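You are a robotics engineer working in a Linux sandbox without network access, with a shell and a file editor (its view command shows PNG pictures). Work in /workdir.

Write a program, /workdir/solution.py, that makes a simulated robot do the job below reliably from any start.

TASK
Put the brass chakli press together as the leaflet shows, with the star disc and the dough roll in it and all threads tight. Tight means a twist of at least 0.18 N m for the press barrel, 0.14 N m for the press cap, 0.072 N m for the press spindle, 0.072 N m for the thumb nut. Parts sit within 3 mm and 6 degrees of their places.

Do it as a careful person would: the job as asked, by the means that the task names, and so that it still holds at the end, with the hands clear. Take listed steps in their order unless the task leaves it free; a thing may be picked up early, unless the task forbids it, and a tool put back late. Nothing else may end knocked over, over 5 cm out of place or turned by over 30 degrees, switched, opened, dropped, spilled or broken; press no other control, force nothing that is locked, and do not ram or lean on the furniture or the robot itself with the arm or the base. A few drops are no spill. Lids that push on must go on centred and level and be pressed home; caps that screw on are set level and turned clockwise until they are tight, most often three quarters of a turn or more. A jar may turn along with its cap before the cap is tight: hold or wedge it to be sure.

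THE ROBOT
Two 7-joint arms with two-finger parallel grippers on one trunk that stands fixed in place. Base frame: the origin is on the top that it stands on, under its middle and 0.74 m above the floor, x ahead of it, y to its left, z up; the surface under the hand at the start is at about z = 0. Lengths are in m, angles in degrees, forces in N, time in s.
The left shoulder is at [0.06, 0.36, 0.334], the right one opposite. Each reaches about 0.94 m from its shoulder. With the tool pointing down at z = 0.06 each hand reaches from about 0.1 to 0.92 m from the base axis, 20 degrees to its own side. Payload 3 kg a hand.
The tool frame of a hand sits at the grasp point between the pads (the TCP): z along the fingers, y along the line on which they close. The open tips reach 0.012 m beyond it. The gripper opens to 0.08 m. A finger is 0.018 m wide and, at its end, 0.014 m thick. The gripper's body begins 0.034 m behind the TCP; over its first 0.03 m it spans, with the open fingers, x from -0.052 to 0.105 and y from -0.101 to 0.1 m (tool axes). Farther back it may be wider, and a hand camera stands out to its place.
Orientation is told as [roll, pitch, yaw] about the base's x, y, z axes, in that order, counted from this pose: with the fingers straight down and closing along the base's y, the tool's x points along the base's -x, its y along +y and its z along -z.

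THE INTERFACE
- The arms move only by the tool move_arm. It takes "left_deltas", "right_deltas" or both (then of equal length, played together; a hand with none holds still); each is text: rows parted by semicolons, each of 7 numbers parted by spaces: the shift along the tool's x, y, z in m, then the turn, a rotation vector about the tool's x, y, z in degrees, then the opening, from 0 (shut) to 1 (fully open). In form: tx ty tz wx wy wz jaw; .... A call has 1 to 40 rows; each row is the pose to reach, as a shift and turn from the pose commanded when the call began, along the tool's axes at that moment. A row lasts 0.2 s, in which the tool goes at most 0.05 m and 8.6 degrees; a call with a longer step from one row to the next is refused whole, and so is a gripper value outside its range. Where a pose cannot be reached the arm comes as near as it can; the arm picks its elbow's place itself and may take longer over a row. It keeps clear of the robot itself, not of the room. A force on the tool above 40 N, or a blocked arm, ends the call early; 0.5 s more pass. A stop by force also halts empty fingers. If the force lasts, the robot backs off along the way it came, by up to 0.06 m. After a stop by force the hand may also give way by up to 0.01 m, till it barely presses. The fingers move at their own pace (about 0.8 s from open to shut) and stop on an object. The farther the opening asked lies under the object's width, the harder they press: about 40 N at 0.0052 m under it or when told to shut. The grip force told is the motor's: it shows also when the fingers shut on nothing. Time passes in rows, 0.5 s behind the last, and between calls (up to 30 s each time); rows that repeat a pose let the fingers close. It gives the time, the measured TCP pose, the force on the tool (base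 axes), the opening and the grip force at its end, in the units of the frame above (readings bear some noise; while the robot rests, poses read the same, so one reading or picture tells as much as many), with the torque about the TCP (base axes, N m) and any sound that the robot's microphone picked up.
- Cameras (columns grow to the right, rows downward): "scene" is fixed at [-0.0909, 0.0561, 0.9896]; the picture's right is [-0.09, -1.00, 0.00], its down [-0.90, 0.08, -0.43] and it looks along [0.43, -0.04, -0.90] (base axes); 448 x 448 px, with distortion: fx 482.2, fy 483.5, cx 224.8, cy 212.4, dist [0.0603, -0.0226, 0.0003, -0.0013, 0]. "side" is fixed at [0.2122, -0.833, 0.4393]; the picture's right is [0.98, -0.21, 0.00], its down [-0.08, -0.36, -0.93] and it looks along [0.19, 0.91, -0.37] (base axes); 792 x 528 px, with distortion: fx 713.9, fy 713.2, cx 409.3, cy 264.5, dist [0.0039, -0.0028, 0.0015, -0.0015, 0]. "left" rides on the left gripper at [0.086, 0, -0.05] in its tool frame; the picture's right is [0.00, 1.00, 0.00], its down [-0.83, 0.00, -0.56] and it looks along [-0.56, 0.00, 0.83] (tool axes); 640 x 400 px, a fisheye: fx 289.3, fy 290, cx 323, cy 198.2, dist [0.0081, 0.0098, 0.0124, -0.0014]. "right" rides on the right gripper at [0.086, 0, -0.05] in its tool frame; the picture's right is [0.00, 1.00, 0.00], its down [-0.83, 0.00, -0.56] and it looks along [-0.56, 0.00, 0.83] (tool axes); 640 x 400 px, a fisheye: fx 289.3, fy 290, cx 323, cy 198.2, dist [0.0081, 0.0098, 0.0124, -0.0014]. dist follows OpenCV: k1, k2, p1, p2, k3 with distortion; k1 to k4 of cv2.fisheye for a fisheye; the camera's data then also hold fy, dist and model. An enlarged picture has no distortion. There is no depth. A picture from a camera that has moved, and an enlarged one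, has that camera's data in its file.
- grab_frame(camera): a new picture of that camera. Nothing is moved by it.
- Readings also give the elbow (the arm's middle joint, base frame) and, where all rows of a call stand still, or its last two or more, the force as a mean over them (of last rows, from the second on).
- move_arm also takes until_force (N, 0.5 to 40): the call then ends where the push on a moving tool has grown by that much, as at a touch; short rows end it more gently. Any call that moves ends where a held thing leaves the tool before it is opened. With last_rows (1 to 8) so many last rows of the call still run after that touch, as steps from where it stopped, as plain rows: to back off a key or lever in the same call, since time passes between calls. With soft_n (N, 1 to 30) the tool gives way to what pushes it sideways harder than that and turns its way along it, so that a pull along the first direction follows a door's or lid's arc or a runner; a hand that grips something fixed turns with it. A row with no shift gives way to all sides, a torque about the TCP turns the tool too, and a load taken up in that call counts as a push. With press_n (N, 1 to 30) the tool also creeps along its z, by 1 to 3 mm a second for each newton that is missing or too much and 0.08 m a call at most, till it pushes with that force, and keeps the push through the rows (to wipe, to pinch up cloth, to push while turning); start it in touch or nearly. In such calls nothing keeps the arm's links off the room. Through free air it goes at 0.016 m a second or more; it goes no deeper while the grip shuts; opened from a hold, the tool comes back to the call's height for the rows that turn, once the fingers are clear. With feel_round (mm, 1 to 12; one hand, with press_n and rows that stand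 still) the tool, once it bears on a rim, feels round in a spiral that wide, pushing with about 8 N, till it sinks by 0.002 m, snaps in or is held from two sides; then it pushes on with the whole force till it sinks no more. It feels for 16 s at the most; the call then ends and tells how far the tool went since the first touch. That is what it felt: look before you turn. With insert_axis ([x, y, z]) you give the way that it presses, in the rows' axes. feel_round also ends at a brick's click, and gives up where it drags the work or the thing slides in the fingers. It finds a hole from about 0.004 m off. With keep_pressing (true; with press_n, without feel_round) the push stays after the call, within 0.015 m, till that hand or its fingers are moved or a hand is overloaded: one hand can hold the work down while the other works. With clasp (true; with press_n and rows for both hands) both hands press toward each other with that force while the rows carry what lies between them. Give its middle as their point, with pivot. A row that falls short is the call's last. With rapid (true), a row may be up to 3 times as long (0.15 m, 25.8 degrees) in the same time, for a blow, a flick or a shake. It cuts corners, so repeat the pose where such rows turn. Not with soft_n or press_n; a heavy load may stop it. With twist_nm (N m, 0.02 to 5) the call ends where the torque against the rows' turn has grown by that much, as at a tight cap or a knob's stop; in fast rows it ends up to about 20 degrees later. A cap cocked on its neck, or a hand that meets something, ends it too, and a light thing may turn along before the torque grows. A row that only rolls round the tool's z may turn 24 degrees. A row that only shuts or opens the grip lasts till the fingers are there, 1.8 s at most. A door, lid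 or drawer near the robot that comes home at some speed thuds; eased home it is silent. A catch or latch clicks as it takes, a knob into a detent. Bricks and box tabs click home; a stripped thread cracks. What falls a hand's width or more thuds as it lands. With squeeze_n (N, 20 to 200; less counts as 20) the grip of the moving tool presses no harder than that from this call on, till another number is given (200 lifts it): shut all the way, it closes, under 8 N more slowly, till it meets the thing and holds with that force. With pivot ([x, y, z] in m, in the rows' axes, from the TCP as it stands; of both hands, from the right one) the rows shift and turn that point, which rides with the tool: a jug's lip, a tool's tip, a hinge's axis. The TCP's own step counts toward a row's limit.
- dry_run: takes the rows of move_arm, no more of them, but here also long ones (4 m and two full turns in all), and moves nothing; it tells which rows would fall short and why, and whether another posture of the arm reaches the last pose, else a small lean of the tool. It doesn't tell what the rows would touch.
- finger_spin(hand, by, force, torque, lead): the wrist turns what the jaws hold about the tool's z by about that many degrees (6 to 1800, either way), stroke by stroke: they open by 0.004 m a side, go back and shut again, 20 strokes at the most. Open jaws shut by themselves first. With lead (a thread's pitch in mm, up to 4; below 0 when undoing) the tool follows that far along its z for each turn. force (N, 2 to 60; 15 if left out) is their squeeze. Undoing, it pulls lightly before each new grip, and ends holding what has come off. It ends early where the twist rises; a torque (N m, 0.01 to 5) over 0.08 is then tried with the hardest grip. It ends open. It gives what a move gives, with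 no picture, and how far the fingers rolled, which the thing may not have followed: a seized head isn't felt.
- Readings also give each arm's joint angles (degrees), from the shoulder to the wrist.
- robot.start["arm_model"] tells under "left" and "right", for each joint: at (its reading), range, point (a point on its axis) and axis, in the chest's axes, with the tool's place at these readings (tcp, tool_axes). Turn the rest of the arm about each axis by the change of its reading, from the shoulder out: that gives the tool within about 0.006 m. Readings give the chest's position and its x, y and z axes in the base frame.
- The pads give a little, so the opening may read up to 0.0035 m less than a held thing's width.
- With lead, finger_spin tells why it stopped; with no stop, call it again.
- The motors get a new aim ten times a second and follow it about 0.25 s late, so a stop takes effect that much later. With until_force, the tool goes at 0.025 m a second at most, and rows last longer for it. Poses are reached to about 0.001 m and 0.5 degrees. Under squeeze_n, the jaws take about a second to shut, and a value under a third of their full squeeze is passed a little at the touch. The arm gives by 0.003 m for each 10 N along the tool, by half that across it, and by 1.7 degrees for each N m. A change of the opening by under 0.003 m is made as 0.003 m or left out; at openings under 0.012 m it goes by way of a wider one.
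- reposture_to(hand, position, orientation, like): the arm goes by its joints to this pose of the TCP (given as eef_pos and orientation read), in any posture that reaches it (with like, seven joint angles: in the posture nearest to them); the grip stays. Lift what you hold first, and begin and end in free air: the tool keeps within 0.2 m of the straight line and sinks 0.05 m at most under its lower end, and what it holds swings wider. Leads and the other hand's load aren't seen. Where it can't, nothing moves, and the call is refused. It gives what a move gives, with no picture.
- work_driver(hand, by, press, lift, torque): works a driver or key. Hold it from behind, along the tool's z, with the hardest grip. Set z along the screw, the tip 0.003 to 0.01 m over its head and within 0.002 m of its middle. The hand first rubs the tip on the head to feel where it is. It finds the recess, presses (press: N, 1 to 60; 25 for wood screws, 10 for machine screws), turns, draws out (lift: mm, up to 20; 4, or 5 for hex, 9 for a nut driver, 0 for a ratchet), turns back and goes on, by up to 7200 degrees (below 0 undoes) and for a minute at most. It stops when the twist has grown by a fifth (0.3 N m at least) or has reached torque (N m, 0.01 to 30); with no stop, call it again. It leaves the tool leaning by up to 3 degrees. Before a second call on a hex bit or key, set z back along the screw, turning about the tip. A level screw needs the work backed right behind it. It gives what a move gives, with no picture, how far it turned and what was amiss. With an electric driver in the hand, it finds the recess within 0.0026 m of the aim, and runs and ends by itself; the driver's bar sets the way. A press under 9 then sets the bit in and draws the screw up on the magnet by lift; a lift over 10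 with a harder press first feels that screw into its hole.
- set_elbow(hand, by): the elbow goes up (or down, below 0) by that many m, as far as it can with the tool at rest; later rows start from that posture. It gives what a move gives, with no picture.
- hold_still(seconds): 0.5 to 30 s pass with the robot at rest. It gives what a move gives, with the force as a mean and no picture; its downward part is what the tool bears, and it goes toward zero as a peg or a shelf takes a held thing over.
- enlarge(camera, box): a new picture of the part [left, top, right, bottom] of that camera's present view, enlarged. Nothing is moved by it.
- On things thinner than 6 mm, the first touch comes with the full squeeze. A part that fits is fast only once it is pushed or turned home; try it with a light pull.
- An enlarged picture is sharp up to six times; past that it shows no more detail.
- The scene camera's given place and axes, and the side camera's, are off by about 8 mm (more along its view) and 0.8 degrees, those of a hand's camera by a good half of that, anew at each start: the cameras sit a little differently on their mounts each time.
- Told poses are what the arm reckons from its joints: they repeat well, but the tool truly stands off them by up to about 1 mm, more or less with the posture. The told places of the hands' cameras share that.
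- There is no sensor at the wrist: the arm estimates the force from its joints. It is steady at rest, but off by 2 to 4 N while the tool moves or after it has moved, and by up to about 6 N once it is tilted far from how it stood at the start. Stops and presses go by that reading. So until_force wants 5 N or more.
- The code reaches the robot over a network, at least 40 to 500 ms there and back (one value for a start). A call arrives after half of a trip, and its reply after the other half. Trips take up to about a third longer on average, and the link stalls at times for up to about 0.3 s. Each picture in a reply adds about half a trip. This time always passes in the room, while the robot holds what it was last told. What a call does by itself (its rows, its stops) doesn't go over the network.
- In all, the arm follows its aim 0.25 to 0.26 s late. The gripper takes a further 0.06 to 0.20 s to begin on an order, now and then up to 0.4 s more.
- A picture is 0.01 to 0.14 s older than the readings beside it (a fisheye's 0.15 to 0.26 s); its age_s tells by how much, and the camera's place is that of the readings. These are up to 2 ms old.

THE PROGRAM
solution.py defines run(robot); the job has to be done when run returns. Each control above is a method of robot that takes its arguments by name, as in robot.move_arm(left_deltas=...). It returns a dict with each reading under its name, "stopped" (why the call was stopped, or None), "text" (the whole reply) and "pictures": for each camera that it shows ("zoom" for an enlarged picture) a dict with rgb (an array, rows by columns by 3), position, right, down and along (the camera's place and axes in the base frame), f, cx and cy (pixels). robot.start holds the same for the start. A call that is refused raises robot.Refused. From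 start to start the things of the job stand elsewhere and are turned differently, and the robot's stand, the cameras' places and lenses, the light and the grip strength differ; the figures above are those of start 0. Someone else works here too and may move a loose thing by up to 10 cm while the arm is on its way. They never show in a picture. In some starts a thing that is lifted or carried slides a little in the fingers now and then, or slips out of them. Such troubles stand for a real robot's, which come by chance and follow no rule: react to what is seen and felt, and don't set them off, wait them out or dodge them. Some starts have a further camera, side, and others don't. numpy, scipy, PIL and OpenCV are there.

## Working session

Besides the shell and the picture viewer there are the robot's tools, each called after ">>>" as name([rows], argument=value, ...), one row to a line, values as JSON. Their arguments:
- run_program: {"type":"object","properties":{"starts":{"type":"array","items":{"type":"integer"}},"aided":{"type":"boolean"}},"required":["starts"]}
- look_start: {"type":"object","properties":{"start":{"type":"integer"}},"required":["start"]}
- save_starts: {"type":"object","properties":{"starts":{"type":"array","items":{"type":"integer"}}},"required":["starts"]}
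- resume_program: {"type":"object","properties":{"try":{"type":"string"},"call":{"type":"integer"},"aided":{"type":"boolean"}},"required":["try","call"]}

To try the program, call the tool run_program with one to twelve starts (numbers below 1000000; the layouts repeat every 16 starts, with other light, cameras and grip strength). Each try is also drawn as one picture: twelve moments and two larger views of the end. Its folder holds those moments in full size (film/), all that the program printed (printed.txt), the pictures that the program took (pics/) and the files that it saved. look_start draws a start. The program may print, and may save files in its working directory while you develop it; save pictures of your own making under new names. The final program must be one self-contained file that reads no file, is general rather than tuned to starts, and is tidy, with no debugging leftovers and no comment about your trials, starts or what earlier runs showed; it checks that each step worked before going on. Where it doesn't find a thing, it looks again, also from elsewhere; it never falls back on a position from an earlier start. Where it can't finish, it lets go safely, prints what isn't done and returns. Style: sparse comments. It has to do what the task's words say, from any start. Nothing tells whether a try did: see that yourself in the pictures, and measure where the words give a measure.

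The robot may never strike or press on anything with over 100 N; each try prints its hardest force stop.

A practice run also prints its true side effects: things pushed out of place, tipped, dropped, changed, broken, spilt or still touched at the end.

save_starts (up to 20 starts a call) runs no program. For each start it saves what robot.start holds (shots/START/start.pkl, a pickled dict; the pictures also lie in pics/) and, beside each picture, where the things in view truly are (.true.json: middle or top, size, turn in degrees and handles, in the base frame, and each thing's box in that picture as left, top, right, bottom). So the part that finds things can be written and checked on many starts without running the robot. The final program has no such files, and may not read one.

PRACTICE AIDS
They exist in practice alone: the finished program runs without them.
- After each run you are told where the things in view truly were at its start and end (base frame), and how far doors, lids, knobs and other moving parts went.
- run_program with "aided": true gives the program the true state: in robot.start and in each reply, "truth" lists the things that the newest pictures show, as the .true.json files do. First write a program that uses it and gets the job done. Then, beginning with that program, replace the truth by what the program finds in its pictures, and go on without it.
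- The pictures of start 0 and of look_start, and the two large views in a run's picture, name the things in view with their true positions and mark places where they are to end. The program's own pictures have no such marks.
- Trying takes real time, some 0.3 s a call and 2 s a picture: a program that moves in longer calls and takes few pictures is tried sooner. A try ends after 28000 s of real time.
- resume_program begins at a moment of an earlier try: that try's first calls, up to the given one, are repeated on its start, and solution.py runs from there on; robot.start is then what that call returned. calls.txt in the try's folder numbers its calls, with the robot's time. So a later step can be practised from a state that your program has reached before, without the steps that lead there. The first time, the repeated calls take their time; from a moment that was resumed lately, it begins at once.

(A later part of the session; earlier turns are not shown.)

View /workdir/dev/v.png

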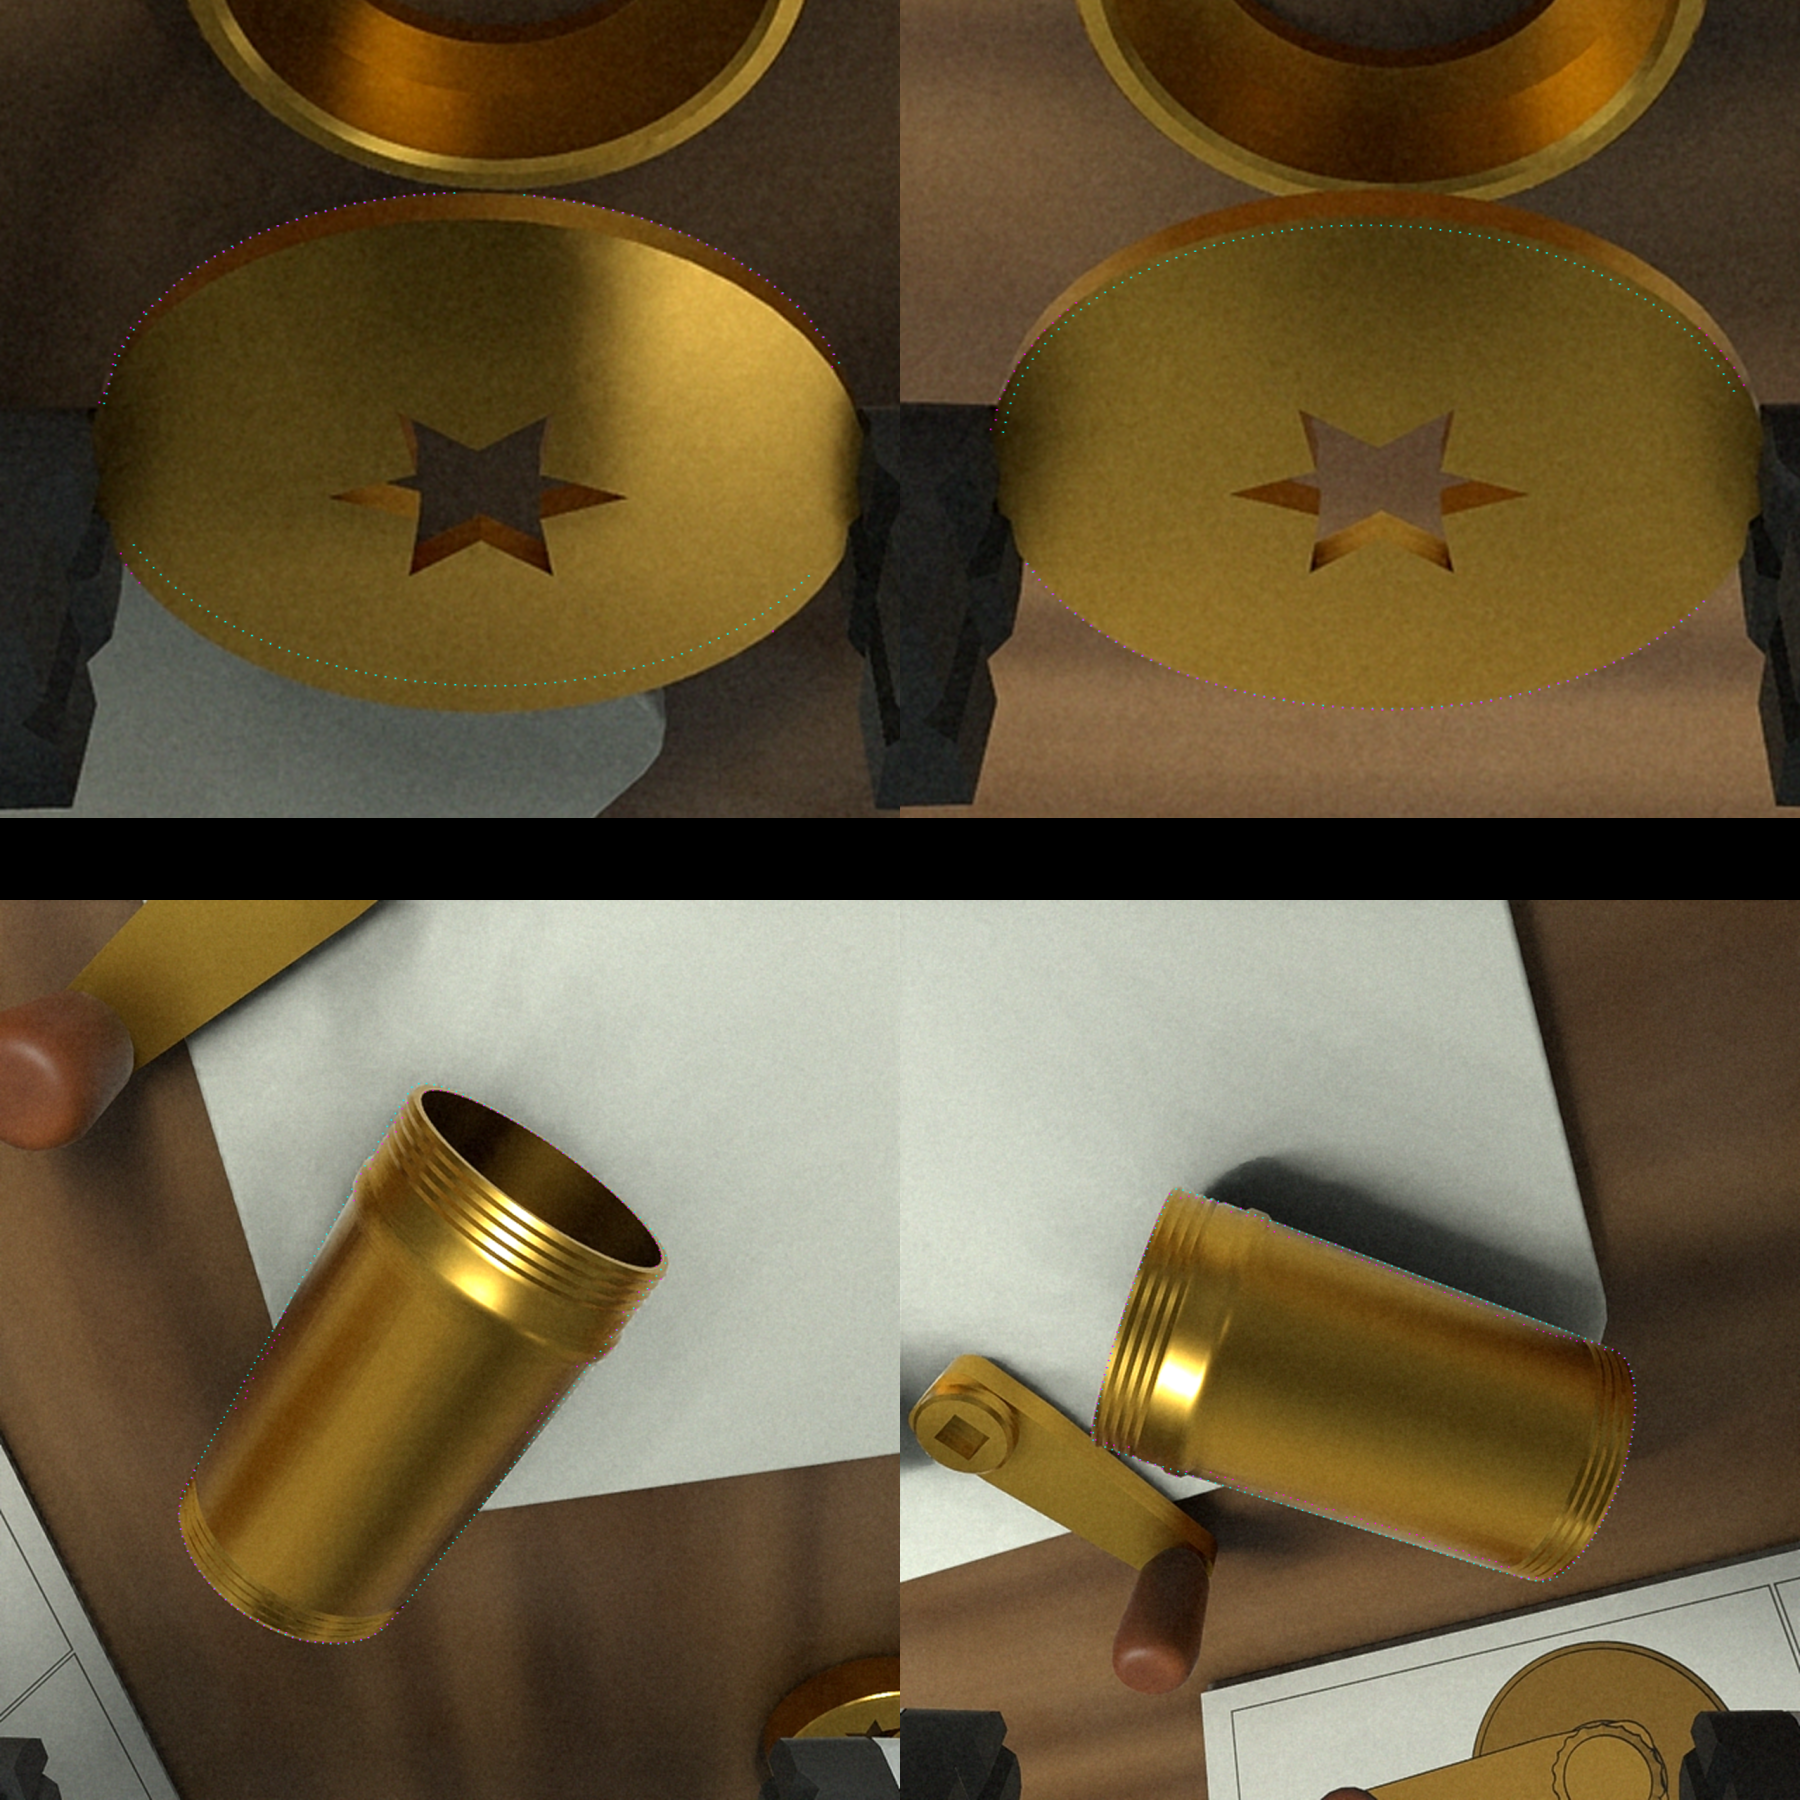

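```bash
cd /workdir && ls -la . src dev | head -100 && wc -l src/*
```

```text
.:
total 120
drwxr-xr-x  9 agent agent  4096 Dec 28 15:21 .
drwxr-xr-x 22 root  root   4096 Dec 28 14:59 ..
drwxr-xr-x  2 agent agent  4096 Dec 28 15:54 __pycache__
drwxr-xr-x  2 agent agent  4096 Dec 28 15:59 dev
drwxr-xr-x  2 agent agent  4096 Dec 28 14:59 pics
drwxr-xr-x 18 agent agent  4096 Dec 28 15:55 runs
drwxr-xr-x 18 agent agent  4096 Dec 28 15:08 shots
-rw-r--r--  1 agent agent 79044 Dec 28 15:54 solution.py
drwxr-xr-x  2 agent agent  4096 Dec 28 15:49 src
drwxr-xr-x  3 agent agent  4096 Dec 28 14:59 start0

dev:
total 12704
drwxr-xr-x 2 agent agent    4096 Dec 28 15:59 .
drwxr-xr-x 9 agent agent    4096 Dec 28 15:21 ..
-rw-r--r-- 1 agent agent    4453 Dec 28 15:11 base0.py
-rw-r--r-- 1 agent agent    6268 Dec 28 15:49 dbg.py
-rw-r--r-- 1 agent agent    4217 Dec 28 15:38 dims.py
-rw-r--r-- 1 agent agent    2724 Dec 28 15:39 dims2.py
-rw-r--r-- 1 agent agent    1199 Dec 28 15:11 e1.py
-rw-r--r-- 1 agent agent    1453 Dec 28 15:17 e2.py
-rw-r--r-- 1 agent agent    1252 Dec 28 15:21 e3.py
-rw-r--r-- 1 agent agent    2233 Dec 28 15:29 e4.py
-rw-r--r-- 1 agent agent     597 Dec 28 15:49 e5.py
-rw-r--r-- 1 agent agent     264 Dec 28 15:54 ed.py
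-rw-r--r-- 1 agent agent 2404287 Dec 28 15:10 leaf.png
-rwxr-xr-x 1 agent agent     258 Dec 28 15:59 lg.sh
-rw-r--r-- 1 agent agent 2237809 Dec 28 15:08 m0.png
-rw-r--r-- 1 agent agent 2354799 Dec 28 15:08 m1.png
-rwxr-xr-x 1 agent agent     111 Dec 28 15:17 mk.sh
-rw-r--r-- 1 agent agent     883 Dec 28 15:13 mont.py
-rw-r--r-- 1 agent agent     578 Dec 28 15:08 montage.py
-rw-r--r-- 1 agent agent    2509 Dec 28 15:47 off.py
-rw-r--r-- 1 agent agent     754 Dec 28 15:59 offjob.py
-rw-r--r-- 1 agent agent     422 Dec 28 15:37 sv.py
-rw-r--r-- 1 agent agent    1194 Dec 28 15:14 t1.py
-rw-r--r-- 1 agent agent    1968 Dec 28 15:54 t10.py
-rw-r--r-- 1 agent agent     657 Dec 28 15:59 t11.py
-rw-r--r-- 1 agent agent     973 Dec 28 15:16 t2.py
-rw-r--r-- 1 agent agent     632 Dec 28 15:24 t3.py
-rw-r--r-- 1 agent agent     923 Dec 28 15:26 t4.py
-rw-r--r-- 1 agent agent    1995 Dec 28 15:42 t5.py
-rw-r--r-- 1 agent agent     755 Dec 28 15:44 t6.py
-rw-r--r-- 1 agent agent    1372 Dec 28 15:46 t7.py
-rw-r--r-- 1 agent agent     505 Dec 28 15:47 t8.py
-rw-r--r-- 1 agent agent    1086 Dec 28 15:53 t9.py
-rw-r--r-- 1 agent agent 3866438 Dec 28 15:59 v.png
-rw-r--r-- 1 agent agent 2005268 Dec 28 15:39 v1.png

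src:
total 100
drwxr-xr-x 2 agent agent  4096 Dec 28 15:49 .
drwxr-xr-x 9 agent agent  4096 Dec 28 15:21 ..
-rw-r--r-- 1 agent agent  2101 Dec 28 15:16 a_geom.py
-rw-r--r-- 1 agent agent  5761 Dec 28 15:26 b_arm.py
-rw-r--r-- 1 agent agent  7165 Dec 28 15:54 c_hand.py
-rw-r--r-- 1 agent agent  6286 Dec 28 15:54 d_shapes.py
-rw-r--r-- 1 agent agent 12197 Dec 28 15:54 e_vision.py
-rw-r--r-- 1 agent agent  8363 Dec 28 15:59 f_find.py
-rw-r--r-- 1 agent agent  9117 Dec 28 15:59 g_motion.py
-rw-r--r-- 1 agent agent  8355 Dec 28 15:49 h_grips.py
-rw-r--r-- 1 agent agent 12932 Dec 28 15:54 i_job.py
   89 src/a_geom.py
  104 src/b_arm.py
  162 src/c_hand.py
  130 src/d_shapes.py
  234 src/e_vision.py
  169 src/f_find.py
  161 src/g_motion.py
  171 src/h_grips.py
  268 src/i_job.py
 1488 total
```

```bash
cd /workdir && cat src/a_geom.py src/b_arm.py src/c_hand.py
```

```text
"""Puts the brass chakli press together with two arms and their wrist cameras."""
import itertools
from dataclasses import dataclass, field, replace

import cv2
import numpy as np
from scipy.spatial.transform import Rotation

MM = 0.001
EX, EY, EZ = np.eye(3)
HANDS = ("left", "right")
TOOL_DOWN = np.diag([-1.0, 1.0, -1.0])


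class Trouble(Exception):
    """A step went wrong in a way that a new look and a new attempt may mend."""


# ---------------------------------------------------------------- geometry

def unit(v):
    v = np.asarray(v, float)
    return v / np.maximum(np.linalg.norm(v, axis=-1, keepdims=True), 1e-12)


def norm(v):
    return np.linalg.norm(v, axis=-1)


def pose(position=(0, 0, 0), axes=np.eye(3)):
    t = np.eye(4)
    t[:3, :3], t[:3, 3] = axes, position
    return t


def turn(axis, degrees):
    return pose(axes=Rotation.from_rotvec(unit(axis) * np.radians(degrees)).as_matrix())


def shift(x=0.0, y=0.0, z=0.0):
    return pose((x, y, z))


def twist(six):
    return pose(six[:3], Rotation.from_rotvec(six[3:]).as_matrix())


def inverse(t):
    return pose(-t[:3, :3].T @ t[:3, 3], t[:3, :3].T)


def apply(t, points):
    return np.asarray(points) @ t[:3, :3].T + t[:3, 3]


def angle(a, b):
    return np.degrees(np.arccos(np.clip(np.sum(unit(a) * unit(b), axis=-1), -1, 1)))


def rotvec(axes):
    return Rotation.from_matrix(axes).as_rotvec()


def frame(position, z, x_hint=EX):
    z = unit(z)
    y = np.cross(z, x_hint)
    y = unit(y if norm(y) > 1e-3 else np.cross(z, EY + 0.3 * EZ))
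    return pose(position, np.column_stack([np.cross(y, z), y, z]))


def blend(a, b, share):
    axes = a[:3, :3] @ Rotation.from_rotvec(share * rotvec(a[:3, :3].T @ b[:3, :3])).as_matrix()
    return pose(a[:3, 3] + share * (b[:3, 3] - a[:3, 3]), axes)


def pointing_down(position, yaw):
    return pose(position) @ turn(EZ, yaw) @ pose(axes=TOOL_DOWN)


def heading(t):
    return np.degrees(np.arctan2(t[1, 0], t[0, 0]))


def lean(t):
    return angle(t[:3, 2], EZ)


def wrap(degrees, period=360.0):
    return (degrees + period / 2) % period - period / 2


# ---------------------------------------------------------------- the arm

class Kinematics:
    """One arm, from the model that the robot tells. Works on stacks of postures (degrees)."""

    def __init__(self, model, chest):
        self.zero = np.array(model["at"])
        self.low, self.high = np.array(model["range"]).T
        self.axes = unit(np.array(model["axis"]) @ chest[:3, :3].T)
        self.points = apply(chest, model["point"])
        tool_axes = Rotation.from_matrix(np.array(model["tool_axes"]).T).as_matrix()
        self.tool = chest @ pose(model["tcp"], tool_axes)
        self.cross = np.array([np.cross(np.eye(3), a) for a in self.axes])
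        self.shoulder = self.points[1]
        self.column = np.array([(*self.shoulder[:2], z, 0.078) for z in np.arange(0.0, 0.36, 0.04)])
        self.easy = np.array([0.0, 0.0, 0.0, 125.0, 0.0, 55.0, -45.0])
        self.weights = np.array([0.5, 0.6, 1.0, 0.3, 1.0, 0.6, 0.15])
        self.link_of, self.centres, self.radii = self._link_balls()

    def _link_balls(self):
        shoulder, upper, elbow, wrist = self.points[1:5]
        forearm = self.axes[4] * np.sign(self.axes[4] @ (wrist - elbow))
        balls = [(2, shoulder + s * (upper - shoulder), 0.065) for s in (0.4, 0.7, 1.0)]
        balls += [(3, elbow + s * self.axes[3], 0.06) for s in (-0.05, 0.05)]
        balls += [(4, wrist - s * forearm, 0.06) for s in (0.38, 0.3, 0.22)]
        balls += [(4, wrist - s * forearm + d * self.axes[5], 0.05)
                  for s in (0.14, 0.07, 0.0) for d in (-0.07, 0.0, 0.07)]
        balls += [(5, apply(self.tool, (0, 0, -z)), 0.05) for z in (0.145, 0.19, 0.24)]
        balls += [(5, (wrist + apply(self.tool, (0, 0, -0.207))) / 2, 0.055)]
        return tuple(np.array(column) for column in zip(*balls))

    def links(self, q):
        moved, out = np.tile(np.eye(4), (len(q), 1, 1)), []
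        for k, a in enumerate(np.radians(q - self.zero).T):
            r = (np.eye(3) + np.sin(a)[:, None, None] * self.cross[k]
                 + (1 - np.cos(a))[:, None, None] * (self.cross[k] @ self.cross[k]))
            step = np.zeros_like(moved)
            step[:, :3, :3], step[:, :3, 3], step[:, 3, 3] = r, self.points[k] - r @ self.points[k], 1
            moved = moved @ step
            out.append(moved)
        return np.stack(out, axis=1)

    def forward(self, q):
        return self.links(np.atleast_2d(q))[:, 6] @ self.tool

    def balls(self, q):
        links = self.links(np.atleast_2d(q))[:, self.link_of]
        return np.einsum("nkij,kj->nki", links[..., :3, :3], self.centres) + links[..., :3, 3]

    def margin(self, q):
        return np.minimum(q - self.low, self.high - q)

    def strain(self, q):
        near_limit = np.maximum(0, 1 - self.margin(q) / 25)
        return np.sum(self.weights * ((q - self.easy) / 90) ** 2 + 4 * near_limit ** 2, axis=-1)

    def solve(self, goals, q, relax=0.0, rounds=12):
        """Damped least squares; with relax the spare freedom is used to ease the posture."""
        q = np.array(q, float)
        for k in range(rounds + 1):
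            links = self.links(q)
            tool = links[:, 6] @ self.tool
            miss = np.hstack([goals[:, :3, 3] - tool[:, :3, 3],
                              0.3 * rotvec(goals[:, :3, :3] @ tool[:, :3, :3].transpose(0, 2, 1))])
            if k == rounds:
                return q, norm(miss) < 0.5 * MM
            axes = np.einsum("nkij,kj->nki", links[..., :3, :3], self.axes)
            points = np.einsum("nkij,kj->nki", links[..., :3, :3], self.points) + links[..., :3, 3]
            jac = np.concatenate([np.cross(axes, tool[:, None, :3, 3] - points), 0.3 * axes], axis=2)
            pull = np.zeros_like(q)
            if relax and k < rounds - 5:
                slope = (2 * self.weights * (q - self.easy) / 90 ** 2
                         + 8 / 25 * np.maximum(0, 1 - (self.high - q) / 25)
                         - 8 / 25 * np.maximum(0, 1 - (q - self.low) / 25))
                pull = -relax * np.clip(8 * slope, -0.12, 0.12)
            miss = miss - np.einsum("nki,nk->ni", jac, pull)
            gram = jac.transpose(0, 2, 1) @ jac + 2e-4 * np.eye(6)
            step = pull + (jac @ np.linalg.solve(gram, miss[..., None]))[..., 0]
            step /= np.maximum(1, np.abs(step).max(axis=1, keepdims=True) / 0.45)
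            q = np.clip(q + np.degrees(step), self.low + 1, self.high - 1)

    def postures(self, goals):
        """For each goal several postures (goal, choice, joint) and their strain, inf where it fails."""
        goals = np.asarray(goals)
        toward = goals[:, :3, 3] - 0.15 * goals[:, :3, 2] - self.shoulder
        bearing = np.degrees(np.arctan2(toward[:, 1], toward[:, 0])) * np.sign(self.axes[0, 2])
        kinds = [(0, 0, 0, 0), (-50, -30, 60, 50), (50, -30, -60, -50), (20, 20, -20, 90), (-20, 20, 20, -90)]
        seeds = np.tile(self.easy, (len(goals), len(kinds), 1))
        seeds[:, :, [0, 1, 2, 4]] = kinds
        seeds[:, :, 0] += bearing[:, None]
        seeds, goals = seeds.reshape(-1, 7), np.repeat(goals, len(kinds), axis=0)
        for rounds in (6, 34):
            local = self.forward(seeds)[:, :3, :3].transpose(0, 2, 1) @ goals[:, :3, :3]
            roll = np.degrees(np.arctan2(local[:, 1, 0] - local[:, 0, 1], local[:, 0, 0] + local[:, 1, 1]))
            seeds[:, 6] = self.easy[6] + wrap(seeds[:, 6] + roll * self.roll_sign - self.easy[6])
            seeds, reached = self.solve(goals, seeds, 1.0, rounds)
        strain = np.where(reached & (self.margin(seeds).min(axis=1) > 3), self.strain(seeds), np.inf)
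        return seeds.reshape(-1, len(kinds), 7), strain.reshape(-1, len(kinds))

    @property
    def roll_sign(self):
        return np.sign(self.axes[6] @ self.tool[:3, 2])


LENS = pose((0.086, 0, -0.05), np.column_stack([EY, unit((-0.8275, 0, -0.5615)), unit((-0.5615, 0, 0.8275))]))
FULL_GAP = 0.08


@dataclass
class View:
    """An undistorted picture with the camera's told place; hand holds the mount's correction."""
    rgb: np.ndarray
    told: np.ndarray
    f: float
    centre: np.ndarray
    hand: "Hand"
    tool: np.ndarray
    gap: float
    shades: np.ndarray
    others: list = field(default_factory=list)
    maps: dict = field(default_factory=dict)

    @property
    def lens(self):
        return self.tool @ LENS @ self.hand.mount

    @property
    def camera(self):
        return self.lens @ inverse(self.tool @ LENS) @ self.told

    def project(self, points, camera=None):
        local = apply(inverse(self.camera if camera is None else camera), points)
        return self.centre + self.f * local[..., :2] / np.maximum(local[..., 2:], 1e-4)

    def inside(self, pixels, border=0):
        size = np.array(self.rgb.shape[1::-1])
        return np.all((pixels >= border) & (pixels <= size - 1 - border), axis=-1)

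    def from_tool(self):
        back = inverse(self.tool)
        return replace(self, told=back @ self.told, tool=np.eye(4), shades=self.shades[:0],
                       others=[t.moved(back) for t in self.others])


class Hand:
    """One arm with its gripper and camera. All hands share the newest readings."""

    def __init__(self, robot, name, readings):
        self.robot, self.name, self.readings = robot, name, readings
        start = robot.start
        chest = pose(start["chest position"], np.array(start["chest axes"]).T)
        self.arm = Kinematics(start["arm_model"][name], chest)
        self.lens = {key: start["pictures"][name][key] for key in ("f", "cx", "cy")}
        self.picture_size = np.array(start["pictures"][name]["rgb"].shape[1::-1])
        self.side = np.sign(self.arm.shoulder[1])
        postures, strain = self.arm.postures([pointing_down((0.25, self.side * 0.56, 0.5), -self.side * 20)])
        self.parked = postures[0, strain.argmin()]
        self.mount = np.eye(4)
        self.colours = None
        self.opening = min(FULL_GAP, self.gap)
        self.load = None
        self.other = None

    def read(self, key):
        return np.array(self.readings[f"{self.name}_{key}"], float)

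    @property
    def tool(self):
        axes = Rotation.from_euler("xyz", self.read("orientation"), degrees=True).as_matrix()
        return pose(self.read("eef_pos"), axes @ TOOL_DOWN)

    @property
    def joints(self):
        return self.read("joint angles")

    @property
    def gap(self):
        return float(self.read("finger_gap"))

    @property
    def force(self):
        return self.read("contact_force")

    @property
    def roll_torque(self):
        return float(self.read("wrist_torque") @ self.tool[:3, 2])

    def call(self, control, **arguments):
        try:
            reply = getattr(self.robot, control)(**arguments)
        except self.robot.Refused as refusal:
            raise Trouble(f"{control} was refused: {refusal}") from refusal
        if "time" in reply:
            self.readings.update(reply)
        return reply

    def text(self, steps):
        rows = [(*t[:3, 3], *np.degrees(rotvec(t[:3, :3])), self.opening / FULL_GAP) for t in steps]
        return {f"{self.name}_deltas": "; ".join(" ".join(f"{v:.5f}" for v in row) for row in rows)}

    def rows(self, steps, **options):
        """Runs steps given in the tool's own frame; tells why they were stopped, if they were."""
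        return self.call("move_arm", **self.text(steps), **options)["stopped"]

    def step(self, change, pace=0.025, spin=7.0, **options):
        degrees = np.degrees(norm(rotvec(change[:3, :3])))
        count = int(np.clip(np.ceil(max(norm(change[:3, 3]) / pace, degrees / spin)), 1, 40))
        return self.rows([blend(np.eye(4), change, k / count) for k in range(1, count + 1)], **options)

    def move(self, goal, **options):
        return self.step(inverse(self.tool) @ goal, **options)

    def creep(self, goal, force=8.0):
        """Goes straight to the goal, mending its course on the way; tells whether a touch stopped it."""
        for short, pace in ((9 * MM, 5 * MM), (3 * MM, 2 * MM), (0.0, 1.5 * MM)):
            way = goal[:3, 3] - self.tool[:3, 3]
            if short == 0 or norm(way) > short + 2 * MM:
                if self.move(pose(-short * unit(way)) @ goal, pace=pace, spin=2.0, until_force=force):
                    return True
        return False

    def roll(self, degrees, **options):
        return self.step(turn(EZ, degrees), spin=20.0, **options)

    def rest(self, seconds=0.5):
        self.call("hold_still", seconds=seconds)

    def jaws(self, opening, squeeze=200):
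        self.opening = float(np.clip(opening, 0, FULL_GAP))
        self.rows([np.eye(4)], squeeze_n=squeeze)

    def repose(self, joints):
        """Goes straight by the joints, in parts where the tool would swing wide."""
        tools = self.arm.forward(np.linspace(self.joints, joints, 21))
        places, goal = tools[:, :3, 3], tools[-1]
        astray = norm(places - np.linspace(places[0], places[-1], 21)).max()
        if astray > 0.16 or places[:, 2].min() < places[[0, -1], 2].min() - 0.035:
            self.repose((self.joints + joints) / 2)
            return self.repose(joints)
        angles = Rotation.from_matrix(goal[:3, :3] @ TOOL_DOWN).as_euler("xyz", degrees=True)
        reply = self.call("reposture_to", hand=self.name, position=goal[:3, 3].tolist(),
                          orientation=angles.tolist(), like=np.asarray(joints).tolist())
        if reply["stopped"]:
            raise Trouble(f"the {self.name} arm was stopped: {reply['stopped']}")

    def look(self, points, margin, others=()):
        """Takes an enlarged picture of some points and a margin round them."""
        local = apply(inverse(self.tool @ LENS @ self.mount), np.atleast_2d(points))
        pixels = self.lens["f"] * np.arctan2(norm(local[:, :2]), local[:, 2])[:, None] * unit(local[:, :2])
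        extra = self.lens["f"] * np.arctan2(margin, norm(local))[:, None]
        low, high = (pixels - extra).min(axis=0), (pixels + extra).max(axis=0)
        middle = (low + high) / 2 + (self.lens["cx"], self.lens["cy"])
        half = np.clip((high - low).max() / 2, 45, self.picture_size[1] / 2)
        middle = np.clip(middle, half, self.picture_size - half)
        box = [int(v) for v in (*(middle - half), *(middle + half))]
        shot = self.call("enlarge", camera=self.name, box=box)["pictures"]["zoom"]
        axes = Rotation.from_matrix(np.column_stack([shot["right"], shot["down"], shot["along"]])).as_matrix()
        shades = np.vstack([hand.bulk(hand.joints) for hand in (self, self.other)])
        others = [*others, self.load.moved(self.tool)] if self.load else list(others)
        return View(shot["rgb"], pose(shot["position"], axes), shot["f"], np.array([shot["cx"], shot["cy"]]),
                    self, self.tool, self.gap, shades, others)

    def bulk(self, joints):
        return np.vstack([np.column_stack([self.arm.balls(joints)[0], self.arm.radii]), self.arm.column])
```

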